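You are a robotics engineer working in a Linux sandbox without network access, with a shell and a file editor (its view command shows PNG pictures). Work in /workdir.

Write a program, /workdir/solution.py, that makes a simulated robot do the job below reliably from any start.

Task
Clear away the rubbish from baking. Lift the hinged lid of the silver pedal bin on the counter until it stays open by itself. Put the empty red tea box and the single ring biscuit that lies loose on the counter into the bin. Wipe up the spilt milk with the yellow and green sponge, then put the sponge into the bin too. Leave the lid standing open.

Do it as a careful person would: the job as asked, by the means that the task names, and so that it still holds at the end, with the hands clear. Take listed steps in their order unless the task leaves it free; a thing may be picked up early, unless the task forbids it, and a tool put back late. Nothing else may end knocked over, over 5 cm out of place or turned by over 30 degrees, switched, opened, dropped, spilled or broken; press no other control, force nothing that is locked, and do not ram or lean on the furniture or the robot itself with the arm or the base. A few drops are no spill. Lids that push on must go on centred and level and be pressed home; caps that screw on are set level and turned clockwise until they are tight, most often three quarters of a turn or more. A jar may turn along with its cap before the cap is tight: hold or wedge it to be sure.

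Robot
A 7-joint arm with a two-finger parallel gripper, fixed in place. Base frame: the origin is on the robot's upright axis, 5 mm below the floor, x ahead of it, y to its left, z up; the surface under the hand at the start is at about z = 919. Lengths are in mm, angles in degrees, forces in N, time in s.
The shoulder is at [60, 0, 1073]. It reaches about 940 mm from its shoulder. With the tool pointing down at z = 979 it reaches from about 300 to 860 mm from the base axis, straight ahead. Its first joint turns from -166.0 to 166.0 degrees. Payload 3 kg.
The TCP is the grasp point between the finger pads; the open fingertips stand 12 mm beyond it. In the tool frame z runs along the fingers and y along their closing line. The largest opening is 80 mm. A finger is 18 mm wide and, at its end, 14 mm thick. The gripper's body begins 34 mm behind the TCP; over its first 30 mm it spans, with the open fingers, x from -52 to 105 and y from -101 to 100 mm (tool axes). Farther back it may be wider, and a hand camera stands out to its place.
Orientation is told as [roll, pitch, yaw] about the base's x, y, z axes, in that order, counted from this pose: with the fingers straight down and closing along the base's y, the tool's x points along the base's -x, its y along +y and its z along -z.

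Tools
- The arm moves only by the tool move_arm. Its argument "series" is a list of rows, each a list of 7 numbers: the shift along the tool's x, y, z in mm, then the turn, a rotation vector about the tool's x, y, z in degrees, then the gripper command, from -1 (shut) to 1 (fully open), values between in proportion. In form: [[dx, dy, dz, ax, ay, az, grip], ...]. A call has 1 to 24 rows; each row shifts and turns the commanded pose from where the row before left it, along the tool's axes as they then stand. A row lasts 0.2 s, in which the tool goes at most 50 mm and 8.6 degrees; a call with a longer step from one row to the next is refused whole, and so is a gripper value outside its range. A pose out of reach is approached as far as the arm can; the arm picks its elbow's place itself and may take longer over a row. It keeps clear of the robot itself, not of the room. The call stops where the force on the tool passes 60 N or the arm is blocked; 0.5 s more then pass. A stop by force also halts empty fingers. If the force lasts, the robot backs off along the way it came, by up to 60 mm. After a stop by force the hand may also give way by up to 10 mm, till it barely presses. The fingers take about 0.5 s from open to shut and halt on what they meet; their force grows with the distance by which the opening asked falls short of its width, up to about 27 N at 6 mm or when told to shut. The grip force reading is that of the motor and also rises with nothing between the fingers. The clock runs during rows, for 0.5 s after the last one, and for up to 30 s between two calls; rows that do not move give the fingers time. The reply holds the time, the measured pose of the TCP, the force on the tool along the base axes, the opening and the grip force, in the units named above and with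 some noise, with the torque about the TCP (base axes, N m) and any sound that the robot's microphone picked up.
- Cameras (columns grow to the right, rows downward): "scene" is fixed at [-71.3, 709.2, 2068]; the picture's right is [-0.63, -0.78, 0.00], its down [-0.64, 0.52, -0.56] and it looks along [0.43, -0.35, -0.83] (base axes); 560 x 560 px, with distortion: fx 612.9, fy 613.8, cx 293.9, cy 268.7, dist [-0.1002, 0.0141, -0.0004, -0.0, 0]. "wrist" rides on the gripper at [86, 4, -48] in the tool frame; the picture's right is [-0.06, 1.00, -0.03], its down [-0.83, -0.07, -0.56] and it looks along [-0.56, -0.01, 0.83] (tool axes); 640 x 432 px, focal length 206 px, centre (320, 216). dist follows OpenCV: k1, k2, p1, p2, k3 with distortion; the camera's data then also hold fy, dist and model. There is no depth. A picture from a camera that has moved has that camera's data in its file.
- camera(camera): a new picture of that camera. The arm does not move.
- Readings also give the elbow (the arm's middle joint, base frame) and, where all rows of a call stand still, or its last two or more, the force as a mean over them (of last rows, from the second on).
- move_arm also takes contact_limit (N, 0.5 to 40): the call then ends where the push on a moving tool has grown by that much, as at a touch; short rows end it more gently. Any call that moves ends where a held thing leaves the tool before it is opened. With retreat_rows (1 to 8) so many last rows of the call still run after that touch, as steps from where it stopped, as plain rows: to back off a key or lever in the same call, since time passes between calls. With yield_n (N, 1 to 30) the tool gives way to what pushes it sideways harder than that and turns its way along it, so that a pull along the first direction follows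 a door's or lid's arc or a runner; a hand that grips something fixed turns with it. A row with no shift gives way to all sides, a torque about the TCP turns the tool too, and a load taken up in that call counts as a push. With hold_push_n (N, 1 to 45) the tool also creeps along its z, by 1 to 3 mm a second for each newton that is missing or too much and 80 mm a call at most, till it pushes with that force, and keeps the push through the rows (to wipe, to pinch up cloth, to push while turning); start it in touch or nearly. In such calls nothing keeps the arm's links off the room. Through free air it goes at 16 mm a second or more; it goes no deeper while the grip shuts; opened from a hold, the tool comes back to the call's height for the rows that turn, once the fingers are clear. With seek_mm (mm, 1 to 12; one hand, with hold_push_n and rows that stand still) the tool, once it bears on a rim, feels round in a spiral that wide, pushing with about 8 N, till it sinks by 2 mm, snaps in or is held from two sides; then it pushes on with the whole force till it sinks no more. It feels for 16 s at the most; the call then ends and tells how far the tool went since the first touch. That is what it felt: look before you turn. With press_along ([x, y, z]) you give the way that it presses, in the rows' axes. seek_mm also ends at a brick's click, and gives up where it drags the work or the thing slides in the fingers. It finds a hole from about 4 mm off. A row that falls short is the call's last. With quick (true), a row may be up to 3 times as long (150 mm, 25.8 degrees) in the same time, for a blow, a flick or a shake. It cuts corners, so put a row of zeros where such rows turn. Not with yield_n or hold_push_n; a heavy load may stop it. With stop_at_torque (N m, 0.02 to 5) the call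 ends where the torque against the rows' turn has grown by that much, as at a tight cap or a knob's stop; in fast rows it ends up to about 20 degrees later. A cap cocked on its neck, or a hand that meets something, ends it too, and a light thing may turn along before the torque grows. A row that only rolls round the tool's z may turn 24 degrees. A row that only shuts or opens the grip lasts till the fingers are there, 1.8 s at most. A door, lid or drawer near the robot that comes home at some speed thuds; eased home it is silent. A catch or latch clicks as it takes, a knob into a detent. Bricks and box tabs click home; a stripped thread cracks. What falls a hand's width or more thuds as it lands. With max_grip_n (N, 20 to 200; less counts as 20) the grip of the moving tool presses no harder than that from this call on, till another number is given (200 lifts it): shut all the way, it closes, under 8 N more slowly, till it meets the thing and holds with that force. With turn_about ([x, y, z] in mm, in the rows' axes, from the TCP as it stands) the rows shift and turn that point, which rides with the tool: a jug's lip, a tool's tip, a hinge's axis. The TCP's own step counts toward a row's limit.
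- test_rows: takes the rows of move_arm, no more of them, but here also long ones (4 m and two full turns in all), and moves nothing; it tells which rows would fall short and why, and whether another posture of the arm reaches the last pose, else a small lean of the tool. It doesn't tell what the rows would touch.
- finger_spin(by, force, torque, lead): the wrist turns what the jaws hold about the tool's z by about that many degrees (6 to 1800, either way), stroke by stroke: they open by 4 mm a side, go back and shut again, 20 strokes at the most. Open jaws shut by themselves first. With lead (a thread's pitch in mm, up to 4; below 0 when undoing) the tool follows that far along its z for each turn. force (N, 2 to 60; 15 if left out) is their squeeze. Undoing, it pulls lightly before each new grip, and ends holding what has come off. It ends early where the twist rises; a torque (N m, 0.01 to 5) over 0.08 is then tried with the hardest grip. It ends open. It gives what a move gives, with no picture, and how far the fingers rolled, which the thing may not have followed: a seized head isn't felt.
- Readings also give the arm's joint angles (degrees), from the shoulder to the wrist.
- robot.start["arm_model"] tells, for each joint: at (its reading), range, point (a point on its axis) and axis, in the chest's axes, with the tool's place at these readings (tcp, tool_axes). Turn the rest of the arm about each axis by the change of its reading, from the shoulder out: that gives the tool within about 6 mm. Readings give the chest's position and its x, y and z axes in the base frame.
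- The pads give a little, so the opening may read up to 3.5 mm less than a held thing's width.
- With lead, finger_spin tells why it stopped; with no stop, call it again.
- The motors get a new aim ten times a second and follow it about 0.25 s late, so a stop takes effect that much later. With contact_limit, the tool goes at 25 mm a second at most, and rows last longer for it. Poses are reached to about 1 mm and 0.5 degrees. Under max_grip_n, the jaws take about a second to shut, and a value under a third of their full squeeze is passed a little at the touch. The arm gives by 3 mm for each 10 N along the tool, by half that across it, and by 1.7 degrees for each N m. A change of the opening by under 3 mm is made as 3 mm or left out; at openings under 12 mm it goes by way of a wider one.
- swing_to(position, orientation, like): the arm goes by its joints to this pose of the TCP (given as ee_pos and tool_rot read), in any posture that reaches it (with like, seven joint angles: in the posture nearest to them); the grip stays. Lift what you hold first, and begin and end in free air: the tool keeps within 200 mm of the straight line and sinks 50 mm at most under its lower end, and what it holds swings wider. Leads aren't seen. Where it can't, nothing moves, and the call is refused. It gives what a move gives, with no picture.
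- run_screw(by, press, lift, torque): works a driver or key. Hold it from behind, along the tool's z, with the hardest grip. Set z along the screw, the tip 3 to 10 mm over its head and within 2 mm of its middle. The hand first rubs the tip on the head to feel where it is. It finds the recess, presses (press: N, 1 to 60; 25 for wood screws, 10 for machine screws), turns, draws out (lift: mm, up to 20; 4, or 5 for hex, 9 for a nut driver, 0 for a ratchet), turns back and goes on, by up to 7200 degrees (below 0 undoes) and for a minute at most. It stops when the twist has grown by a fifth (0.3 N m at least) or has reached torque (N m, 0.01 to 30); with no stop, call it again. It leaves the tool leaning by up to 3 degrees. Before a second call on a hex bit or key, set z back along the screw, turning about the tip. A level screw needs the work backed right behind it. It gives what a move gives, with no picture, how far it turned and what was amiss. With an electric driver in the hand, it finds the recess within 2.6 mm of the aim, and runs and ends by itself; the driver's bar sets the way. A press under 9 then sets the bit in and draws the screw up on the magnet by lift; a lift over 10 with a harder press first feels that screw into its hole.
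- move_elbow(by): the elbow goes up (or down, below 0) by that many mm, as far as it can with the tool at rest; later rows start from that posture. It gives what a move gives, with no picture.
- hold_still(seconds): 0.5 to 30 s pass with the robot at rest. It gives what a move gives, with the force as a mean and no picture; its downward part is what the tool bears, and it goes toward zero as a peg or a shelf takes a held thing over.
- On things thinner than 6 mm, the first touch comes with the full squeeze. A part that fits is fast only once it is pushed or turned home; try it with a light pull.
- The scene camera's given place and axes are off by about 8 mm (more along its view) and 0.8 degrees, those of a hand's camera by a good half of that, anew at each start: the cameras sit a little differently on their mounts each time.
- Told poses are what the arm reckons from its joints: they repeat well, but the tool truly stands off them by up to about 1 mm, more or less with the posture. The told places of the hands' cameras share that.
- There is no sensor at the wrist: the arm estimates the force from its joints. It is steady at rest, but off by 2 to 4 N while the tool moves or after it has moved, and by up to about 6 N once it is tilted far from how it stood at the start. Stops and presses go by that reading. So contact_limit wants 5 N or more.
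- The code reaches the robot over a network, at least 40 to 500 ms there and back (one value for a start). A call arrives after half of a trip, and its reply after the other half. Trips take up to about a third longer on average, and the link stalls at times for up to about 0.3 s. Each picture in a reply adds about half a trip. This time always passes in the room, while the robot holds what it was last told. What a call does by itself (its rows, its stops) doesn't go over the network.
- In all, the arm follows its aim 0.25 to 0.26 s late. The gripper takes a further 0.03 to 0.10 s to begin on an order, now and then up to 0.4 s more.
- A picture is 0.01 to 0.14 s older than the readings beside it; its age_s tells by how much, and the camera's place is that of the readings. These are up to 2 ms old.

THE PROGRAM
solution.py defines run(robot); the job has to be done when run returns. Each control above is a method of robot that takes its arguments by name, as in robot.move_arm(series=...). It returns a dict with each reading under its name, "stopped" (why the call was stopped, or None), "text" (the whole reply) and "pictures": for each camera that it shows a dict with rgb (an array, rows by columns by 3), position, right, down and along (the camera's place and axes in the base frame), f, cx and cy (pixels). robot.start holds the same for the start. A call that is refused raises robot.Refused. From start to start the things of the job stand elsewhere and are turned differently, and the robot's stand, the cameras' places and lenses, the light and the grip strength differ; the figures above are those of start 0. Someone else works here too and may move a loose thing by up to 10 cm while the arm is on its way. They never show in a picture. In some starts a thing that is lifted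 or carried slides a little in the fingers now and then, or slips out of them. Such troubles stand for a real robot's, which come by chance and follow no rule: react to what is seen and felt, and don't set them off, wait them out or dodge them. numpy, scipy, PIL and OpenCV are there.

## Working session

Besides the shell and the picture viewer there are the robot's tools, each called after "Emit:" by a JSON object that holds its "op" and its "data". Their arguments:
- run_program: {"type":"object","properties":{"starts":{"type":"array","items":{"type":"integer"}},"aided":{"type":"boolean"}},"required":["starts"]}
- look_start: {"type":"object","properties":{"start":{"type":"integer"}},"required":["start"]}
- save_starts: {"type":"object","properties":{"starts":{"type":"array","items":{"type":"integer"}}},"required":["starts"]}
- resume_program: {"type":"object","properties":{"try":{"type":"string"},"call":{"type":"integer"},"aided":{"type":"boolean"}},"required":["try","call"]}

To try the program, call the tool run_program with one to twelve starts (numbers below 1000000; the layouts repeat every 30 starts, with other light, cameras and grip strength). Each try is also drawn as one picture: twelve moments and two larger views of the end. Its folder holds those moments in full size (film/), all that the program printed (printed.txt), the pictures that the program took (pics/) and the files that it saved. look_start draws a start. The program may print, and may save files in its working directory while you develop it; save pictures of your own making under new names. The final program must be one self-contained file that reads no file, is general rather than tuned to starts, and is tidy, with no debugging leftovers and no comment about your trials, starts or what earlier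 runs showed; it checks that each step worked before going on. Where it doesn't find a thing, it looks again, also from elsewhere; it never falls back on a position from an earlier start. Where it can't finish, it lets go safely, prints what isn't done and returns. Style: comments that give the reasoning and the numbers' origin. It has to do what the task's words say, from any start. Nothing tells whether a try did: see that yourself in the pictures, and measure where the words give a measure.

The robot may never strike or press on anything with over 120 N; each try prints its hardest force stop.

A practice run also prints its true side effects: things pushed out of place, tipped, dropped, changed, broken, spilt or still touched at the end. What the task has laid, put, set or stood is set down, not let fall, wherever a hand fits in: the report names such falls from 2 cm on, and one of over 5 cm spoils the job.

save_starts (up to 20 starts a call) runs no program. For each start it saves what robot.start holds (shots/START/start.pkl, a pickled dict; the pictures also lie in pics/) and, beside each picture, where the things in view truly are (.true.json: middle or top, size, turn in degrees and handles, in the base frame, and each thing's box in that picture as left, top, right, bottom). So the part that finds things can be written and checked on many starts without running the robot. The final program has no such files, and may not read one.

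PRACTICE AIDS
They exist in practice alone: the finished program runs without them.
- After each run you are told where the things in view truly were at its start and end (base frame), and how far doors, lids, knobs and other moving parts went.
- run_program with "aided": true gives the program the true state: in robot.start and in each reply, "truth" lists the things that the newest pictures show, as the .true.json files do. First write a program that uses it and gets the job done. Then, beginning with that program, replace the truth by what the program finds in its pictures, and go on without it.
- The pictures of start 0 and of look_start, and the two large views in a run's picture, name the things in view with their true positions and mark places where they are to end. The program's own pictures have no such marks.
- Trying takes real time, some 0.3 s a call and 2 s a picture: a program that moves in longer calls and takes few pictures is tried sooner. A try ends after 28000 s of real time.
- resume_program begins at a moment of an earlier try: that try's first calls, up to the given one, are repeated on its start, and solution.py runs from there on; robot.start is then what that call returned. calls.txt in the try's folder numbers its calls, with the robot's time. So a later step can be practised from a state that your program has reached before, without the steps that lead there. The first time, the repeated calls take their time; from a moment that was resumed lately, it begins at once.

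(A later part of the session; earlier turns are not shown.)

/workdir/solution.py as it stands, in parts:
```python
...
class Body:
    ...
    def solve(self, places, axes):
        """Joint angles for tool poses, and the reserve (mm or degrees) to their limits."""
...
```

View /workdir/view/v.png

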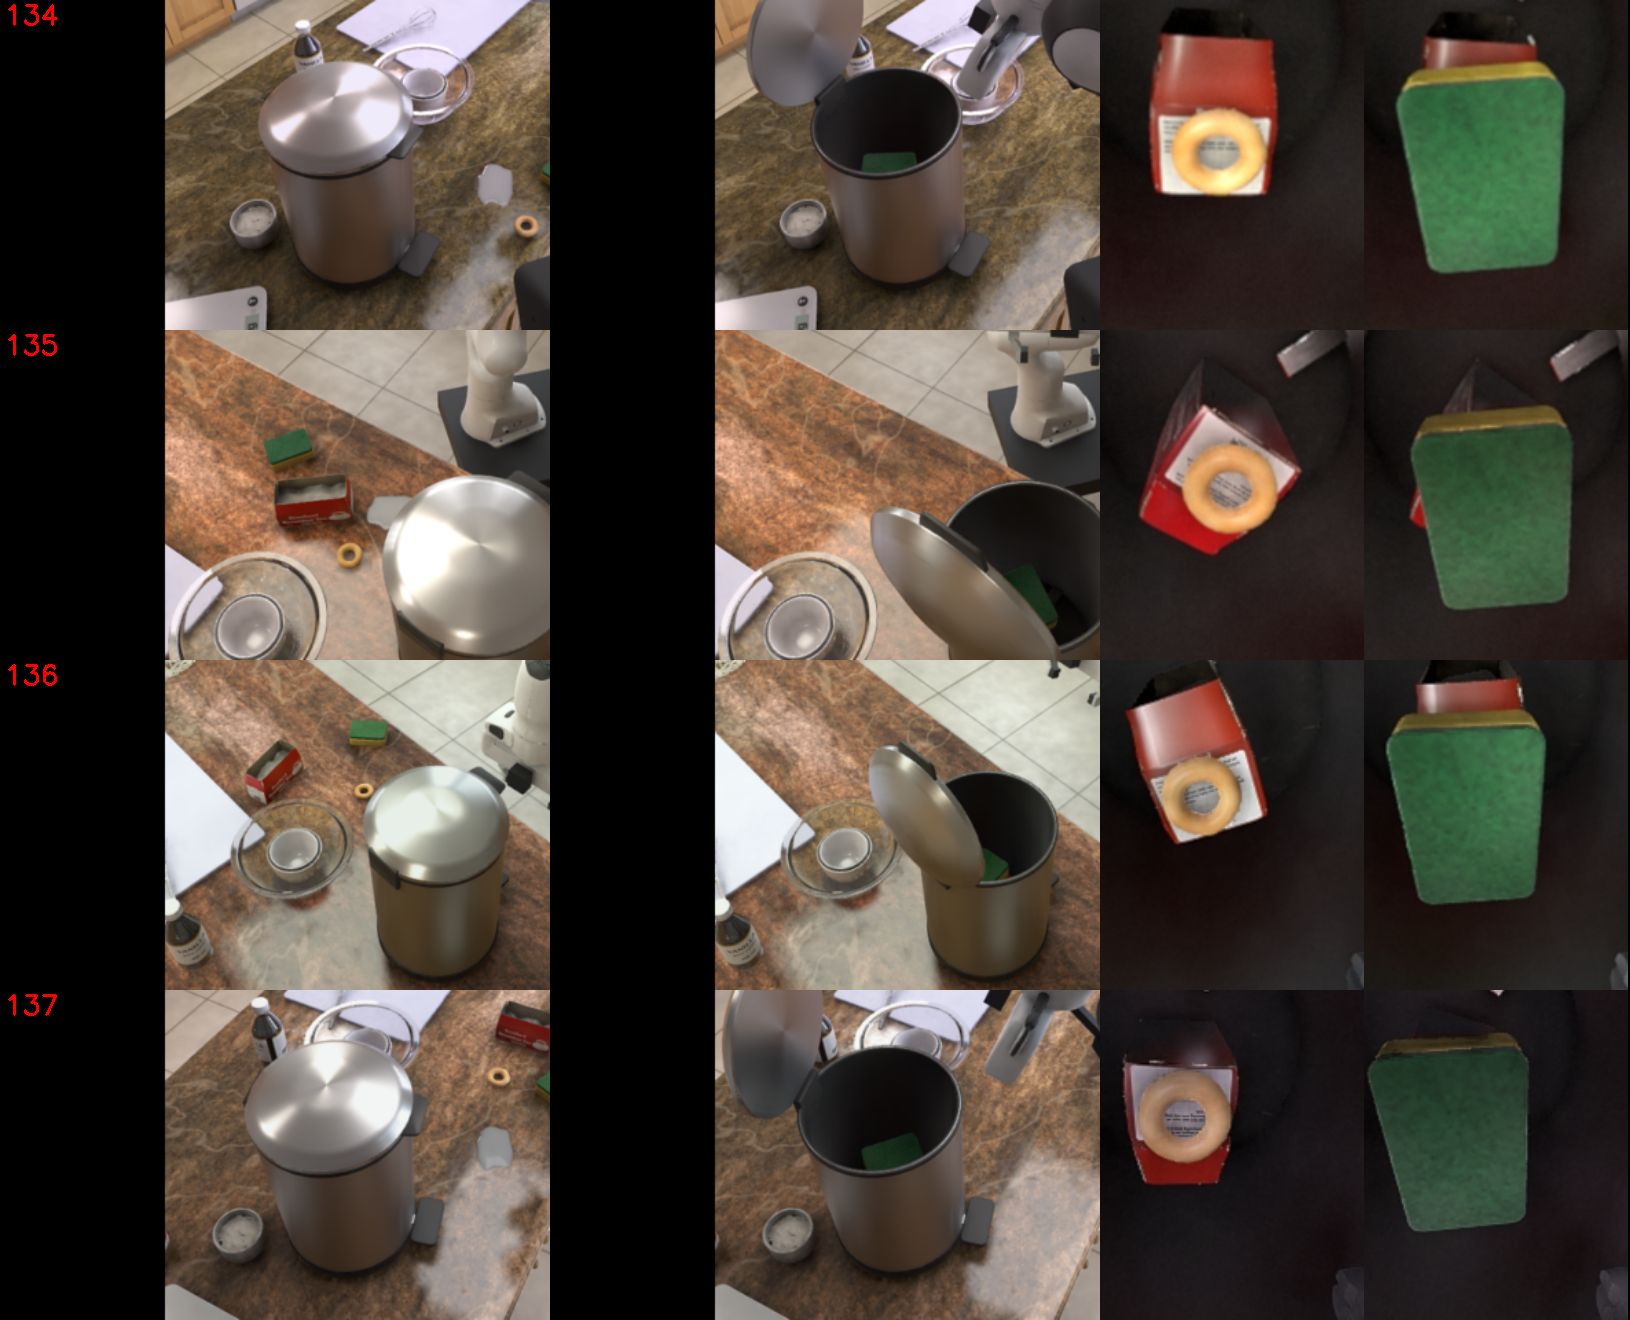

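```bash
cd /workdir; cat > dev/verify.py <<'EOF'
import sys,glob,json,cv2,numpy as np
rows=[];H=200
def cam(p):
    d=json.load(open(p[:-3]+'json'));return np.array(d['position']),np.array([d['right'],d['down'],d['along']]).T,d['f']
def plan(p,c):
    o,A,f=cam(p);g=np.linspace(-110,110,H);X=np.dstack([*np.meshgrid(g+c[0],g+c[1]),np.full((H,H),c[2])]);s=(X-o)@A
    return cv2.remap(cv2.imread(p),np.float32([320,216]+f*s[...,:2]/s[...,2:]),None,1)
for r in sorted(x for p in sys.argv[1:] for x in glob.glob('/workdir/runs/'+p)):
    P=sorted(glob.glob(r+'/pics/*wrist.png'),key=lambda x:int(x.split('/')[-1].split('_')[0]))
    P=[p for p in P if not p.endswith('/000_wrist.png')]
    I=[cv2.imread(p) for p in P];dark=[np.median(i[:200,200:440])<60 for i in I]
    groups=[];g=[]
    for k,d in enumerate(dark+[False]):
        if d: g.append(k)
        elif g: groups.append(g);g=[]
    groups=[g for g in groups if len(g)>1][-2:]
    M=np.zeros((3,3));b=np.zeros(3)
    for p in P[6:10]:
        o,A,f=cam(p);d=A@[0,-np.sin(.28),np.cos(.28)];Q=np.eye(3)-np.outer(d,d);M+=Q;b+=Q@o
    c=np.linalg.solve(M,b);c[2]=915;k=groups[-1][0]
    ims=[plan(P[7],c)]+[plan(P[j],c) for j in (k-4,k-2)]+[I[g[-2]][100:300,230:410] for g in groups]
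    row=np.hstack(ims);cv2.putText(row,r.split('start')[-1],(4,24),0,.9,(0,0,255),2);rows.append(row)
if len(rows)%2: rows.append(rows[0]*0)
cv2.imwrite('/workdir/view/v.png',np.vstack([np.hstack(rows[i:i+2]) for i in range(0,len(rows),2)]))
EOF
md5sum solution.py
```

```text
6156394310e258a53fc17ead44e1c55c  solution.py
```

Emit:
{"op": "run_program", "data": {"starts": [138,139,140,141,142,143]}}

```text
start 138: the program ran to its end; ended at 321 s after 131 calls; force stops 0; side effects: none; picture: runs/053_start138/film.png
truly, at the start (base frame, mm): pedal bin lid middle [481.0, 511.0, 1279.0], turned to -0.0 degrees (shut 0.0, open 94.0); ring biscuit middle [693.0, 283.0, 922.0], turned -144.0 degrees; pedal bin middle [482.0, 512.0, 1088.0], turned -60.0 degrees; tea box middle [754.0, 8.0, 955.0], turned -177.0 degrees; sponge middle [481.0, 82.0, 932.0]
truly, at the end (base frame, mm): pedal bin lid middle [604.0, 581.0, 1391.0], turned to 90.5 degrees (shut 0.0, open 94.0); pedal bin middle [482.0, 512.0, 1088.0], turned -60.0 degrees; sponge middle [482.0, 506.0, 1116.0]
truly, parts that move: pedal bin lid turns from 0 (shut) to 94 (open) degrees: -0 at the start, -0 to 90.5 on the way, 90.5 at the end; pedal turns from 0 (shut) to 6 (open) degrees: -0 at the start, -0 to -0 on the way, -0 at the end; kitchen scale tare button slides from 0 (shut) to 2 (open) mm: -0 at the start, -0 to -0 on the way, -0 at the end; dial turns from 0 (shut) to 355 (open) degrees: 0 at the start, 0 to 0 on the way, 0 at the end; spice drawer slides from 0 (shut) to 380 (open) mm: 0 at the start, 0 to 0 on the way, 0 at the end
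done: open the lid
done: put the tea box into the bin
done: put the biscuit into the bin
done: wipe up the milk
done: put the sponge into the bin
done: leave the lid standing open

start 139: the program ran to its end; ended at 348 s after 142 calls; force stops 0; side effects: none; picture: runs/053_start139/film.png
truly, at the start (base frame, mm): pedal bin lid middle [663.0, 73.0, 1268.0], turned to -0.0 degrees (shut 0.0, open 94.0); ring biscuit middle [620.0, -304.0, 912.0], turned 119.0 degrees; pedal bin middle [664.0, 73.0, 1078.0], turned -76.0 degrees; tea box middle [402.0, -398.0, 947.0], turned 107.0 degrees; sponge middle [541.0, -539.0, 922.0]; pedal middle [518.0, 38.0, 944.0], turned to -0.0 degrees (shut 0.0, open 6.0); kitchen scale tare button middle [620.0, 336.0, 924.0], slid to -0.0 (shut 0.0, open 2.0)
truly, at the end (base frame, mm): pedal bin lid middle [800.0, 106.0, 1380.0], turned to 90.6 degrees (shut 0.0, open 94.0); pedal bin middle [664.0, 73.0, 1078.0], turned -76.0 degrees; sponge middle [661.0, 69.0, 1106.0]
truly, parts that move: pedal bin lid turns from 0 (shut) to 94 (open) degrees: -0 at the start, -0 to 90.6 on the way, 90.6 at the end; pedal turns from 0 (shut) to 6 (open) degrees: -0 at the start, -0 to -0 on the way, -0 at the end; kitchen scale tare button slides from 0 (shut) to 2 (open) mm: -0 at the start, -0 to -0 on the way, -0 at the end; spice drawer slides from 0 (shut) to 380 (open) mm: 0 at the start, 0 to 0 on the way, 0 at the end; dial turns from 0 (shut) to 355 (open) degrees: 0 at the start, 0 to 0 on the way, 0 at the end
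done: open the lid
done: put the tea box into the bin
done: put the biscuit into the bin
done: wipe up the milk
done: put the sponge into the bin
done: leave the lid standing open

start 140: the program ran to its end; ended at 362 s after 153 calls; force stops 0; side effects: none; picture: runs/053_start140/film.png
truly, at the start (base frame, mm): pedal bin lid middle [399.0, 454.0, 1279.0], turned to -0.0 degrees (shut 0.0, open 94.0); ring biscuit middle [485.0, 263.0, 923.0], turned -168.0 degrees; pedal bin middle [400.0, 454.0, 1088.0], turned -55.0 degrees; tea box middle [648.0, 166.0, 952.0], turned -56.0 degrees; sponge middle [699.0, -36.0, 932.0]
truly, at the end (base frame, mm): pedal bin lid middle [514.0, 535.0, 1391.0], turned to 90.0 degrees (shut 0.0, open 94.0); pedal bin middle [400.0, 454.0, 1088.0], turned -55.0 degrees; sponge middle [406.0, 465.0, 1100.0]
truly, parts that move: pedal bin lid turns from 0 (shut) to 94 (open) degrees: -0 at the start, -0 to 90 on the way, 90 at the end; pedal turns from 0 (shut) to 6 (open) degrees: -0 at the start, -0 to -0 on the way, -0 at the end; spice drawer slides from 0 (shut) to 380 (open) mm: 0 at the start, 0 to 0 on the way, 0 at the end; kitchen scale tare button slides from 0 (shut) to 2 (open) mm: -0 at the start, -0 to -0 on the way, -0 at the end
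done: open the lid
done: put the tea box into the bin
done: put the biscuit into the bin
done: wipe up the milk
done: put the sponge into the bin
done: leave the lid standing open

start 141: the program ran to its end; ended at 320 s after 133 calls; force stops 0; side effects: none; picture: runs/053_start141/film.png
truly, at the start (base frame, mm): pedal bin lid middle [508.0, 420.0, 1275.0], turned to -0.0 degrees (shut 0.0, open 94.0); ring biscuit middle [438.0, 196.0, 919.0], turned -90.0 degrees; pedal bin middle [508.0, 421.0, 1084.0], turned -51.0 degrees; tea box middle [752.0, -193.0, 951.0], turned 165.0 degrees; sponge middle [604.0, -37.0, 928.0]
truly, at the end (base frame, mm): pedal bin lid middle [616.0, 509.0, 1387.0], turned to 90.1 degrees (shut 0.0, open 94.0); pedal bin middle [508.0, 421.0, 1084.0], turned -51.0 degrees; sponge middle [516.0, 428.0, 1112.0]
truly, parts that move: pedal bin lid turns from 0 (shut) to 94 (open) degrees: -0 at the start, -0 to 90.1 on the way, 90.1 at the end; pedal turns from 0 (shut) to 6 (open) degrees: -0 at the start, -0 to -0 on the way, -0 at the end; spice drawer slides from 0 (shut) to 380 (open) mm: 0 at the start, 0 to 0 on the way, 0 at the end; dial turns from 0 (shut) to 355 (open) degrees: 0 at the start, 0 to 0 on the way, 0 at the end; kitchen scale tare button slides from 0 (shut) to 2 (open) mm: -0 at the start, -0 to -0 on the way, -0 at the end
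done: open the lid
done: put the tea box into the bin
done: put the biscuit into the bin
done: wipe up the milk
done: put the sponge into the bin
done: leave the lid standing open

start 142: the program ran to its end; ended at 329 s after 134 calls; force stops 0; side effects: none; picture: runs/053_start142/film.png
truly, at the start (base frame, mm): pedal bin lid middle [476.0, 497.0, 1275.0], turned to -0.0 degrees (shut 0.0, open 94.0); ring biscuit middle [428.0, 261.0, 918.0], turned 152.0 degrees; pedal bin middle [477.0, 498.0, 1084.0], turned -47.0 degrees; tea box middle [722.0, -64.0, 948.0], turned 73.0 degrees; sponge middle [728.0, 130.0, 928.0]
truly, at the end (base frame, mm): pedal bin lid middle [581.0, 595.0, 1386.0], turned to 91.5 degrees (shut 0.0, open 94.0); pedal bin middle [477.0, 498.0, 1084.0], turned -47.0 degrees; tea box middle [504.0, 516.0, 1002.0], turned -177.0 degrees; sponge middle [495.0, 506.0, 1100.0]
truly, parts that move: pedal bin lid turns from 0 (shut) to 94 (open) degrees: -0 at the start, -0 to 91.5 on the way, 91.5 at the end; pedal turns from 0 (shut) to 6 (open) degrees: -0 at the start, -0 to -0 on the way, -0 at the end; kitchen scale tare button slides from 0 (shut) to 2 (open) mm: -0 at the start, -0 to -0 on the way, -0 at the end; dial turns from 0 (shut) to 355 (open) degrees: -0 at the start, -0 to -0 on the way, -0 at the end
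done: open the lid
done: put the tea box into the bin
done: put the biscuit into the bin
done: wipe up the milk
done: put the sponge into the bin
done: leave the lid standing open

start 143: the program ran to its end; ended at 325 s after 137 calls; force stops 0; side effects: none; picture: runs/053_start143/film.png
truly, at the start (base frame, mm): pedal bin lid middle [681.0, 94.0, 1278.0], turned to -0.0 degrees (shut 0.0, open 94.0); ring biscuit middle [507.0, -71.0, 921.0], turned 65.0 degrees; pedal bin middle [682.0, 94.0, 1087.0], turned -82.0 degrees; tea box middle [664.0, -376.0, 951.0], turned -61.0 degrees; sponge middle [541.0, -476.0, 931.0]; pedal middle [533.0, 75.0, 953.0], turned to -0.0 degrees (shut 0.0, open 6.0)
truly, at the end (base frame, mm): pedal bin lid middle [818.0, 113.0, 1390.0], turned to 89.4 degrees (shut 0.0, open 94.0); pedal bin middle [682.0, 94.0, 1087.0], turned -82.0 degrees; sponge middle [691.0, 95.0, 1115.0]
truly, parts that move: pedal bin lid turns from 0 (shut) to 94 (open) degrees: -0 at the start, -0 to 89.4 on the way, 89.4 at the end; pedal turns from 0 (shut) to 6 (open) degrees: -0 at the start, -0 to -0 on the way, -0 at the end; spice drawer slides from 0 (shut) to 380 (open) mm: 0 at the start, 0 to 0 on the way, 0 at the end; dial turns from 0 (shut) to 355 (open) degrees: 0 at the start, 0 to 0 on the way, 0 at the end
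done: open the lid
done: put the tea box into the bin
done: put the biscuit into the bin
done: wipe up the milk
done: put the sponge into the bin
done: leave the lid standing open
```

```bash
cd /workdir; python3 dev/verify.py '052*' '053*'
```

```text
(no output)
```

View /workdir/view/v.png

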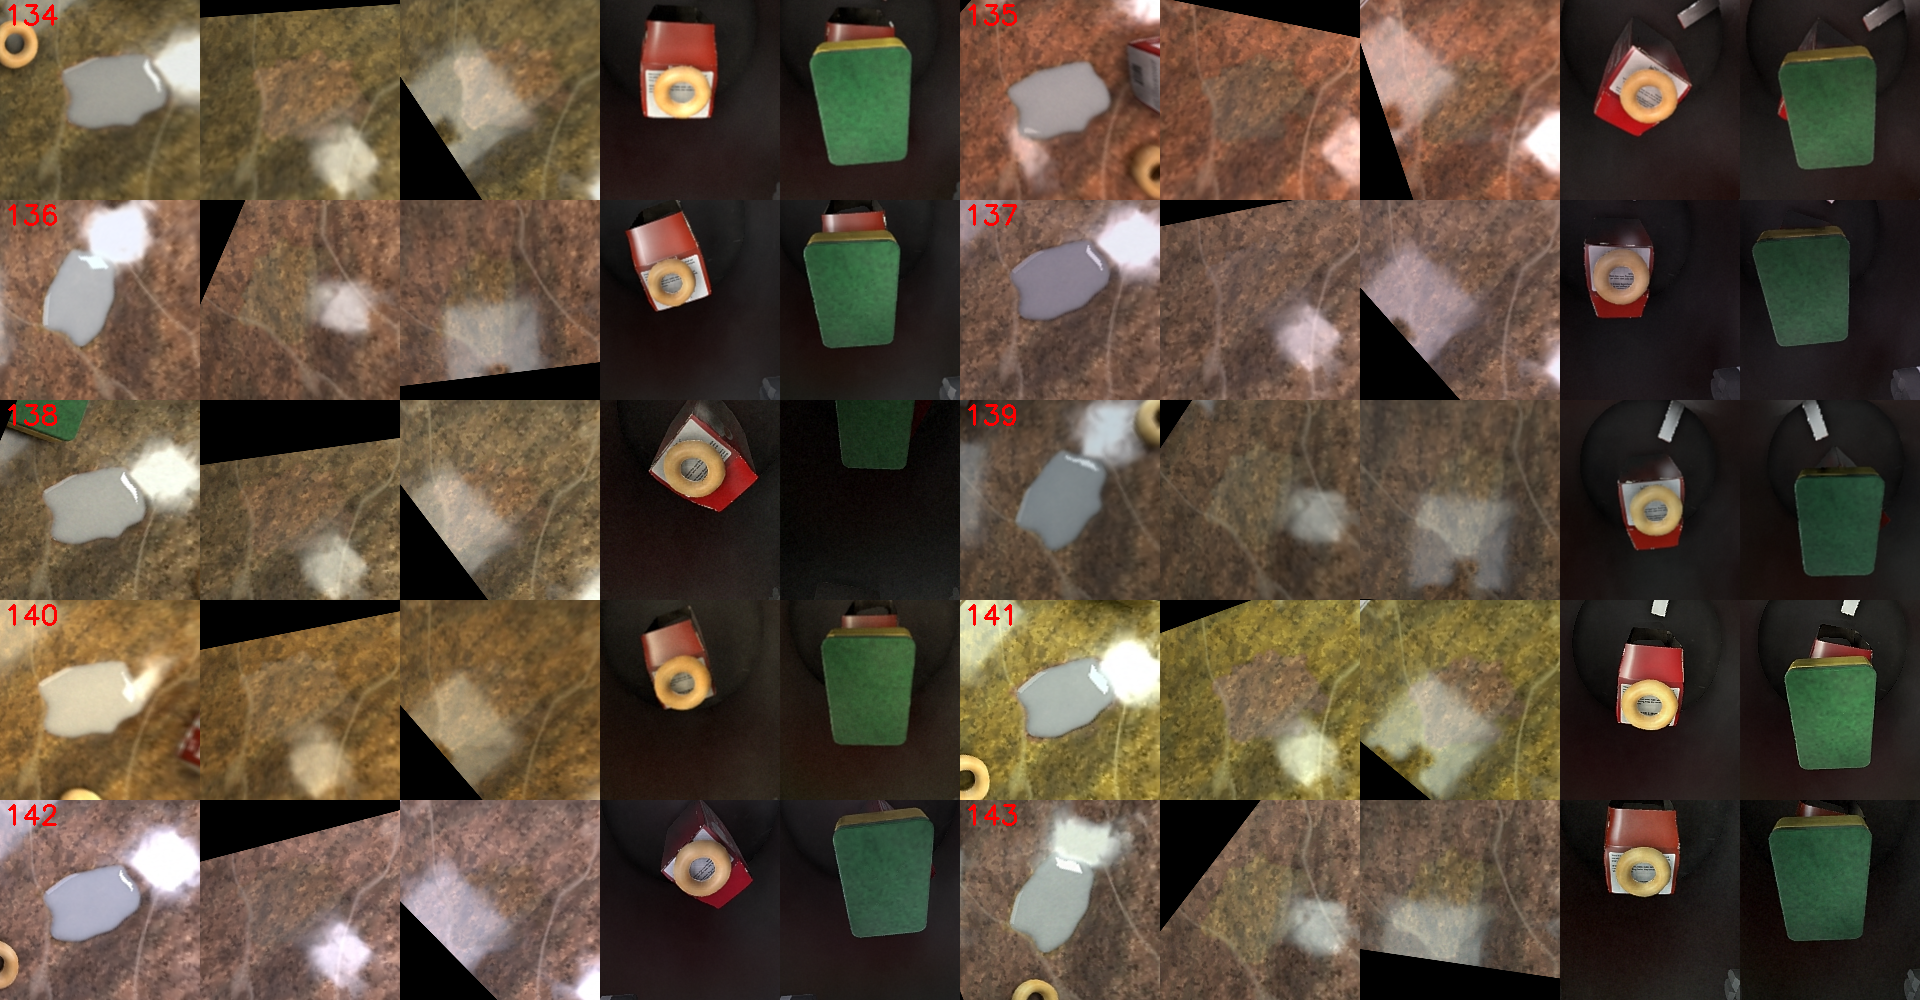

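Emit:
{"op": "run_program", "data": {"starts": [144,145,146,147,148,149]}}

```text
start 144: the program ran to its end; ended at 378 s after 136 calls; force stops 0; side effects: none; picture: runs/054_start144/film.png
truly, at the start (base frame, mm): pedal bin lid middle [511.0, 426.0, 1270.0], turned to -0.0 degrees (shut 0.0, open 94.0); ring biscuit middle [752.0, 140.0, 913.0], turned 41.0 degrees; pedal bin middle [512.0, 427.0, 1079.0], turned -48.0 degrees; tea box middle [826.0, -131.0, 946.0], turned -38.0 degrees; sponge middle [627.0, -42.0, 923.0]
truly, at the end (base frame, mm): pedal bin lid middle [616.0, 519.0, 1382.0], turned to 89.9 degrees (shut 0.0, open 94.0); pedal bin middle [512.0, 427.0, 1079.0], turned -48.0 degrees; sponge middle [513.0, 434.0, 1095.0]
truly, parts that move: pedal bin lid turns from 0 (shut) to 94 (open) degrees: -0 at the start, -0 to 89.9 on the way, 89.9 at the end; pedal turns from 0 (shut) to 6 (open) degrees: -0 at the start, -0 to -0 on the way, -0 at the end; spice drawer slides from 0 (shut) to 380 (open) mm: 0 at the start, 0 to 0 on the way, 0 at the end
done: open the lid
done: put the tea box into the bin
done: put the biscuit into the bin
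done: wipe up the milk
done: put the sponge into the bin
done: leave the lid standing open

start 145: the program ran to its end; ended at 482 s after 211 calls; force stops 0; side effects: none; picture: runs/054_start145/film.png
truly, at the start (base frame, mm): pedal bin lid middle [357.0, 542.0, 1275.0], turned to -0.0 degrees (shut 0.0, open 94.0); ring biscuit middle [402.0, 336.0, 918.0], turned -61.0 degrees; pedal bin middle [357.0, 543.0, 1084.0], turned -8.0 degrees; tea box middle [685.0, 470.0, 948.0], turned 175.0 degrees; sponge middle [807.0, 271.0, 928.0]
truly, at the end (base frame, mm): pedal bin lid middle [378.0, 681.0, 1387.0], turned to 89.9 degrees (shut 0.0, open 94.0); pedal bin middle [357.0, 543.0, 1084.0], turned -8.0 degrees; sponge middle [357.0, 553.0, 1095.0]
truly, parts that move: pedal bin lid turns from 0 (shut) to 94 (open) degrees: -0 at the start, -0 to 89.9 on the way, 89.9 at the end; pedal turns from 0 (shut) to 6 (open) degrees: -0 at the start, -0 to -0 on the way, -0 at the end; kitchen scale tare button slides from 0 (shut) to 2 (open) mm: -0 at the start, -0 to -0 on the way, -0 at the end; dial turns from 0 (shut) to 355 (open) degrees: 0 at the start, 0 to 0 on the way, 0 at the end
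done: open the lid
done: put the tea box into the bin
done: put the biscuit into the bin
done: wipe up the milk
done: put the sponge into the bin
done: leave the lid standing open

start 146: the program ran to its end; ended at 334 s after 135 calls; force stops 0; side effects: none; picture: runs/054_start146/film.png
truly, at the start (base frame, mm): pedal bin lid middle [398.0, 521.0, 1280.0], turned to -0.0 degrees (shut 0.0, open 94.0); ring biscuit middle [495.0, 321.0, 924.0], turned -140.0 degrees; pedal bin middle [399.0, 521.0, 1090.0], turned -40.0 degrees; tea box middle [765.0, -17.0, 957.0], turned -105.0 degrees; sponge middle [564.0, 206.0, 933.0]
truly, at the end (base frame, mm): pedal bin lid middle [488.0, 629.0, 1392.0], turned to 90.0 degrees (shut 0.0, open 94.0); pedal bin middle [399.0, 521.0, 1090.0], turned -40.0 degrees; sponge middle [404.0, 526.0, 1101.0]
truly, parts that move: pedal bin lid turns from 0 (shut) to 94 (open) degrees: -0 at the start, -0 to 90 on the way, 90 at the end; pedal turns from 0 (shut) to 6 (open) degrees: -0 at the start, -0 to -0 on the way, -0 at the end; spice drawer slides from 0 (shut) to 380 (open) mm: 0 at the start, 0 to 0 on the way, 0 at the end; napkin drawer slides from 0 (shut) to 380 (open) mm: 0 at the start, 0 to 0 on the way, 0 at the end; dial turns from 0 (shut) to 355 (open) degrees: 0 at the start, 0 to 0 on the way, 0 at the end; kitchen scale tare button slides from 0 (shut) to 2 (open) mm: -0 at the start, -0 to -0 on the way, -0 at the end
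done: open the lid
done: put the tea box into the bin
done: put the biscuit into the bin
done: wipe up the milk
done: put the sponge into the bin
done: leave the lid standing open

start 147: the program ran to its end; ended at 138 s after 48 calls; force stops 0; side effects: sponge was laid on the spill, not wiped over it; picture: runs/054_start147/film.png
truly, at the start (base frame, mm): pedal bin lid middle [55.0, 661.0, 1287.0], turned to -0.0 degrees (shut 0.0, open 94.0); ring biscuit middle [458.0, 476.0, 930.0], turned 153.0 degrees; pedal bin middle [55.0, 662.0, 1096.0], turned -14.0 degrees; tea box middle [660.0, 435.0, 964.0], turned -131.0 degrees; sponge middle [283.0, 353.0, 940.0]
truly, at the end (base frame, mm): pedal bin lid middle [55.0, 661.0, 1287.0], turned to -0.0 degrees (shut 0.0, open 94.0); ring biscuit middle [458.0, 476.0, 930.0], turned 153.0 degrees; pedal bin middle [55.0, 662.0, 1096.0], turned -14.0 degrees; tea box middle [660.0, 435.0, 964.0], turned -131.0 degrees; sponge middle [283.0, 353.0, 940.0]
truly, parts that move: pedal bin lid turns from 0 (shut) to 94 (open) degrees: -0 at the start, -0 to -0 on the way, -0 at the end; pedal turns from 0 (shut) to 6 (open) degrees: -0 at the start, -0 to -0 on the way, -0 at the end
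  trouble: the arm did not get there (out of reach)
  trouble: the arm did not get there (out of reach)
  trouble: the arm did not get there (out of reach)
  trouble: the arm did not get there (out of reach)
  trouble: the arm did not get there (out of reach)
NOT DONE: open the lid: the arm did not get there (out of reach)
NOT DONE: put the tea box into the bin: the bin is not open
NOT DONE: put the biscuit into the bin: the bin is not open
NOT DONE: wipe up the milk: the bin is not open
NOT DONE: put the sponge into the bin: the bin is not open
NOT DONE: leave the lid standing open: the bin is not open

start 148: the program ran to its end; ended at 346 s after 138 calls; force stops 0; side effects: none; picture: runs/054_start148/film.png
truly, at the start (base frame, mm): pedal bin lid middle [390.0, 459.0, 1287.0], turned to -0.0 degrees (shut 0.0, open 94.0); ring biscuit middle [555.0, 228.0, 931.0], turned -24.0 degrees; pedal bin middle [391.0, 460.0, 1096.0], turned -49.0 degrees; tea box middle [837.0, -88.0, 961.0], turned 147.0 degrees; sponge middle [677.0, -66.0, 940.0]
truly, at the end (base frame, mm): pedal bin lid middle [495.0, 550.0, 1399.0], turned to 89.5 degrees (shut 0.0, open 94.0); pedal bin middle [391.0, 460.0, 1096.0], turned -49.0 degrees; sponge middle [393.0, 471.0, 1112.0]
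truly, parts that move: pedal bin lid turns from 0 (shut) to 94 (open) degrees: -0 at the start, -0 to 89.5 on the way, 89.5 at the end; pedal turns from 0 (shut) to 6 (open) degrees: -0 at the start, -0 to -0 on the way, -0 at the end; kitchen scale tare button slides from 0 (shut) to 2 (open) mm: -0 at the start, -0 to -0 on the way, -0 at the end
done: open the lid
done: put the tea box into the bin
done: put the biscuit into the bin
done: wipe up the milk
done: put the sponge into the bin
done: leave the lid standing open

start 149: the program ran to its end; ended at 391 s after 159 calls; force stops 0; side effects: none; picture: runs/054_start149/film.png
truly, at the start (base frame, mm): pedal bin lid middle [187.0, 688.0, 1285.0], turned to -0.0 degrees (shut 0.0, open 94.0); ring biscuit middle [304.0, 560.0, 928.0], turned 174.0 degrees; pedal bin middle [188.0, 688.0, 1094.0], turned -56.0 degrees; tea box middle [541.0, 214.0, 960.0], turned -131.0 degrees; sponge middle [423.0, 323.0, 938.0]
truly, at the end (base frame, mm): pedal bin lid middle [306.0, 767.0, 1396.0], turned to 91.3 degrees (shut 0.0, open 94.0); pedal bin middle [188.0, 688.0, 1094.0], turned -56.0 degrees; sponge middle [184.0, 683.0, 1109.0]
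truly, parts that move: pedal bin lid turns from 0 (shut) to 94 (open) degrees: -0 at the start, -0 to 91.3 on the way, 91.3 at the end; pedal turns from 0 (shut) to 6 (open) degrees: -0 at the start, -0 to -0 on the way, -0 at the end; spice drawer slides from 0 (shut) to 380 (open) mm: 0 at the start, 0 to 0 on the way, 0 at the end; kitchen scale tare button slides from 0 (shut) to 2 (open) mm: -0 at the start, -0 to -0 on the way, -0 at the end
done: open the lid
  trouble: it slipped out of the fingers
done: put the tea box into the bin
done: put the biscuit into the bin
done: wipe up the milk
done: put the sponge into the bin
done: leave the lid standing open
```

Emit:
{"op": "run_program", "data": {"starts": [150,151,152,153,154,155]}}

```text
start 150: the program ran to its end; ended at 327 s after 142 calls; force stops 0; side effects: none; picture: runs/055_start150/film.png
truly, at the start (base frame, mm): pedal bin lid middle [335.0, 554.0, 1282.0], turned to -0.0 degrees (shut 0.0, open 94.0); ring biscuit middle [559.0, 159.0, 926.0], turned 114.0 degrees; pedal bin middle [335.0, 554.0, 1092.0], turned -27.0 degrees; tea box middle [819.0, 157.0, 957.0], turned 119.0 degrees; sponge middle [512.0, -10.0, 936.0]
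truly, at the end (base frame, mm): pedal bin lid middle [398.0, 679.0, 1394.0], turned to 90.3 degrees (shut 0.0, open 94.0); pedal bin middle [335.0, 554.0, 1092.0], turned -27.0 degrees; tea box middle [330.0, 545.0, 1008.0], turned 12.0 degrees; sponge middle [332.0, 551.0, 1102.0]
truly, parts that move: pedal bin lid turns from 0 (shut) to 94 (open) degrees: -0 at the start, -0 to 90.3 on the way, 90.3 at the end; pedal turns from 0 (shut) to 6 (open) degrees: -0 at the start, -0 to -0 on the way, -0 at the end; spice drawer slides from 0 (shut) to 380 (open) mm: 0 at the start, 0 to 0 on the way, 0 at the end
done: open the lid
done: put the tea box into the bin
done: put the biscuit into the bin
done: wipe up the milk
done: put the sponge into the bin
done: leave the lid standing open

start 151: the program ran to its end; ended at 323 s after 137 calls; force stops 0; side effects: none; picture: runs/055_start151/film.png
truly, at the start (base frame, mm): pedal bin lid middle [617.0, 13.0, 1276.0], turned to -0.0 degrees (shut 0.0, open 94.0); ring biscuit middle [334.0, -279.0, 920.0], turned 102.0 degrees; pedal bin middle [618.0, 13.0, 1085.0], turned -83.0 degrees; tea box middle [466.0, -435.0, 951.0], turned -171.0 degrees; sponge middle [561.0, -288.0, 929.0]; pedal middle [469.0, -5.0, 952.0], turned to -0.0 degrees (shut 0.0, open 6.0); glass mixing bowl middle [769.0, -329.0, 963.0], turned -141.0 degrees
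truly, at the end (base frame, mm): pedal bin lid middle [756.0, 30.0, 1388.0], turned to 89.8 degrees (shut 0.0, open 94.0); pedal bin middle [618.0, 13.0, 1085.0], turned -83.0 degrees; sponge middle [627.0, 17.0, 1116.0]
truly, parts that move: pedal bin lid turns from 0 (shut) to 94 (open) degrees: -0 at the start, -0 to 89.8 on the way, 89.8 at the end; pedal turns from 0 (shut) to 6 (open) degrees: -0 at the start, -0 to -0 on the way, -0 at the end; spice drawer slides from 0 (shut) to 380 (open) mm: 0 at the start, 0 to 0 on the way, 0 at the end; dial turns from 0 (shut) to 355 (open) degrees: 0 at the start, 0 to 0 on the way, 0 at the end
done: open the lid
done: put the tea box into the bin
done: put the biscuit into the bin
done: wipe up the milk
done: put the sponge into the bin
done: leave the lid standing open

start 152: the program ran to its end; ended at 408 s after 168 calls; force stops 0; side effects: none; picture: runs/055_start152/film.png
truly, at the start (base frame, mm): pedal bin lid middle [455.0, 486.0, 1280.0], turned to -0.0 degrees (shut 0.0, open 94.0); ring biscuit middle [542.0, 308.0, 924.0], turned 132.0 degrees; pedal bin middle [455.0, 487.0, 1089.0], turned -52.0 degrees; tea box middle [682.0, 161.0, 958.0], turned 65.0 degrees; sponge middle [436.0, 84.0, 933.0]
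truly, at the end (base frame, mm): pedal bin lid middle [564.0, 572.0, 1392.0], turned to 89.6 degrees (shut 0.0, open 94.0); pedal bin middle [455.0, 487.0, 1089.0], turned -52.0 degrees; sponge middle [464.0, 502.0, 1118.0]
truly, parts that move: pedal bin lid turns from 0 (shut) to 94 (open) degrees: -0 at the start, -0 to 89.6 on the way, 89.6 at the end; pedal turns from 0 (shut) to 6 (open) degrees: -0 at the start, -0 to -0 on the way, -0 at the end; kitchen scale tare button slides from 0 (shut) to 2 (open) mm: -0 at the start, -0 to -0 on the way, -0 at the end; spice drawer slides from 0 (shut) to 380 (open) mm: 0 at the start, 0 to 0 on the way, 0 at the end; dial turns from 0 (shut) to 355 (open) degrees: 0 at the start, 0 to 0 on the way, 0 at the end
done: open the lid
done: put the tea box into the bin
done: put the biscuit into the bin
done: wipe up the milk
done: put the sponge into the bin
done: leave the lid standing open

start 153: the program ran to its end; ended at 339 s after 136 calls; force stops 0; side effects: none; picture: runs/055_start153/film.png
truly, at the start (base frame, mm): pedal bin lid middle [335.0, 581.0, 1276.0], turned to -0.0 degrees (shut 0.0, open 94.0); ring biscuit middle [480.0, 306.0, 920.0], turned 139.0 degrees; pedal bin middle [336.0, 582.0, 1085.0], turned -58.0 degrees; tea box middle [584.0, 97.0, 955.0], turned 169.0 degrees; sponge middle [295.0, 151.0, 929.0]
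truly, at the end (base frame, mm): pedal bin lid middle [455.0, 657.0, 1388.0], turned to 90.7 degrees (shut 0.0, open 94.0); pedal bin middle [336.0, 582.0, 1085.0], turned -58.0 degrees; tea box middle [335.0, 581.0, 1009.0], turned 103.0 degrees; sponge middle [334.0, 591.0, 1111.0]
truly, parts that move: pedal bin lid turns from 0 (shut) to 94 (open) degrees: -0 at the start, -0 to 90.7 on the way, 90.7 at the end; pedal turns from 0 (shut) to 6 (open) degrees: -0 at the start, -0 to -0 on the way, -0 at the end; spice drawer slides from 0 (shut) to 380 (open) mm: 0 at the start, 0 to 0 on the way, 0 at the end; kitchen scale tare button slides from 0 (shut) to 2 (open) mm: -0 at the start, -0 to -0 on the way, -0 at the end
done: open the lid
done: put the tea box into the bin
done: put the biscuit into the bin
done: wipe up the milk
done: put the sponge into the bin
done: leave the lid standing open

start 154: the program ran to its end; ended at 374 s after 148 calls; force stops 0; side effects: none; picture: runs/055_start154/film.png
truly, at the start (base frame, mm): pedal bin lid middle [432.0, 483.0, 1279.0], turned to -0.0 degrees (shut 0.0, open 94.0); ring biscuit middle [668.0, 246.0, 923.0], turned -39.0 degrees; pedal bin middle [433.0, 484.0, 1089.0], turned -36.0 degrees; tea box middle [776.0, -3.0, 956.0], turned -145.0 degrees; sponge middle [708.0, 91.0, 932.0]
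truly, at the end (base frame, mm): pedal bin lid middle [514.0, 596.0, 1391.0], turned to 89.6 degrees (shut 0.0, open 94.0); pedal bin middle [433.0, 484.0, 1089.0], turned -36.0 degrees; sponge middle [428.0, 493.0, 1108.0]
truly, parts that move: pedal bin lid turns from 0 (shut) to 94 (open) degrees: -0 at the start, -0 to 89.6 on the way, 89.6 at the end; pedal turns from 0 (shut) to 6 (open) degrees: -0 at the start, -0 to -0 on the way, -0 at the end; spice drawer slides from 0 (shut) to 380 (open) mm: 0 at the start, 0 to 0 on the way, 0 at the end; dial turns from 0 (shut) to 355 (open) degrees: 0 at the start, 0 to 0 on the way, 0 at the end
done: open the lid
done: put the tea box into the bin
done: put the biscuit into the bin
done: wipe up the milk
done: put the sponge into the bin
done: leave the lid standing open

start 155: the program ran to its end; ended at 425 s after 169 calls; force stops 0; side effects: none; picture: runs/055_start155/film.png
truly, at the start (base frame, mm): pedal bin lid middle [478.0, 478.0, 1279.0], turned to -0.0 degrees (shut 0.0, open 94.0); ring biscuit middle [642.0, 223.0, 922.0], turned 49.0 degrees; pedal bin middle [478.0, 479.0, 1088.0], turned -46.0 degrees; tea box middle [765.0, -115.0, 953.0], turned 39.0 degrees; sponge middle [644.0, 86.0, 932.0]
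truly, at the end (base frame, mm): pedal bin lid middle [579.0, 575.0, 1391.0], turned to 90.0 degrees (shut 0.0, open 94.0); pedal bin middle [478.0, 479.0, 1088.0], turned -46.0 degrees; sponge middle [465.0, 466.0, 1118.0]
truly, parts that move: pedal bin lid turns from 0 (shut) to 94 (open) degrees: -0 at the start, -0 to 90 on the way, 90 at the end; pedal turns from 0 (shut) to 6 (open) degrees: -0 at the start, -0 to -0 on the way, -0 at the end; kitchen scale tare button slides from 0 (shut) to 2 (open) mm: -0 at the start, -0 to -0 on the way, -0 at the end; spice drawer slides from 0 (shut) to 380 (open) mm: 0 at the start, 0 to 0 on the way, 0 at the end; napkin drawer slides from 0 (shut) to 380 (open) mm: 0 at the start, 0 to 0 on the way, 0 at the end
done: open the lid
done: put the tea box into the bin
done: put the biscuit into the bin
done: wipe up the milk
  trouble: the sponge clings to a finger
done: put the sponge into the bin
done: leave the lid standing open
```

```bash
cd /workdir; ls runs | tail -20; cat runs/054_start147/printed.txt; cat runs/054_start147/calls.txt | cut -c1-220 | head -60
```

```text
052_start136
052_start137
053_start138
053_start139
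053_start140
053_start141
053_start142
053_start143
054_start144
054_start145
054_start146
054_start147
054_start148
054_start149
055_start150
055_start151
055_start152
055_start153
055_start154
055_start155
  trouble: the arm did not get there (out of reach)
  trouble: the arm did not get there (out of reach)
  trouble: the arm did not get there (out of reach)
  trouble: the arm did not get there (out of reach)
  trouble: the arm did not get there (out of reach)
NOT DONE: open the lid: the arm did not get there (out of reach)
NOT DONE: put the tea box into the bin: the bin is not open
NOT DONE: put the biscuit into the bin: the bin is not open
NOT DONE: wipe up the milk: the bin is not open
NOT DONE: put the sponge into the bin: the bin is not open
NOT DONE: leave the lid standing open: the bin is not open
1 1.4 s move_arm
2 6.6 s move_arm
3 6.9 s camera
4 9.5 s move_arm
5 9.8 s camera
6 12.2 s move_arm
7 12.4 s camera
8 15.2 s move_arm
9 15.5 s camera
10 18.5 s move_arm
11 18.8 s camera
12 21.6 s move_arm
13 21.8 s camera
14 38.7 s move_arm
15 39.0 s camera
16 42.1 s move_arm
17 43.3 s move_elbow
18 43.6 s camera
19 46.3 s move_arm
20 46.6 s camera
21 49.4 s move_arm
22 50.5 s move_elbow
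23 50.8 s camera
24 76.6 s move_arm
25 76.9 s camera
26 82.7 s move_arm
27 87.2 s move_arm
28 88.5 s move_arm
29 91.9 s move_arm
30 92.8 s move_elbow
31 93.0 s camera
32 98.9 s move_arm
33 102.7 s move_arm
34 104.0 s move_arm
35 107.4 s move_arm
36 108.3 s move_elbow
37 108.6 s camera
38 114.4 s move_arm
39 118.2 s move_arm
40 119.8 s move_arm
41 123.2 s move_arm
42 124.2 s move_elbow
43 124.5 s camera
44 130.3 s move_arm
45 134.2 s move_arm
46 135.5 s move_arm
47 136.9 s move_arm
48 137.9 s move_arm
```

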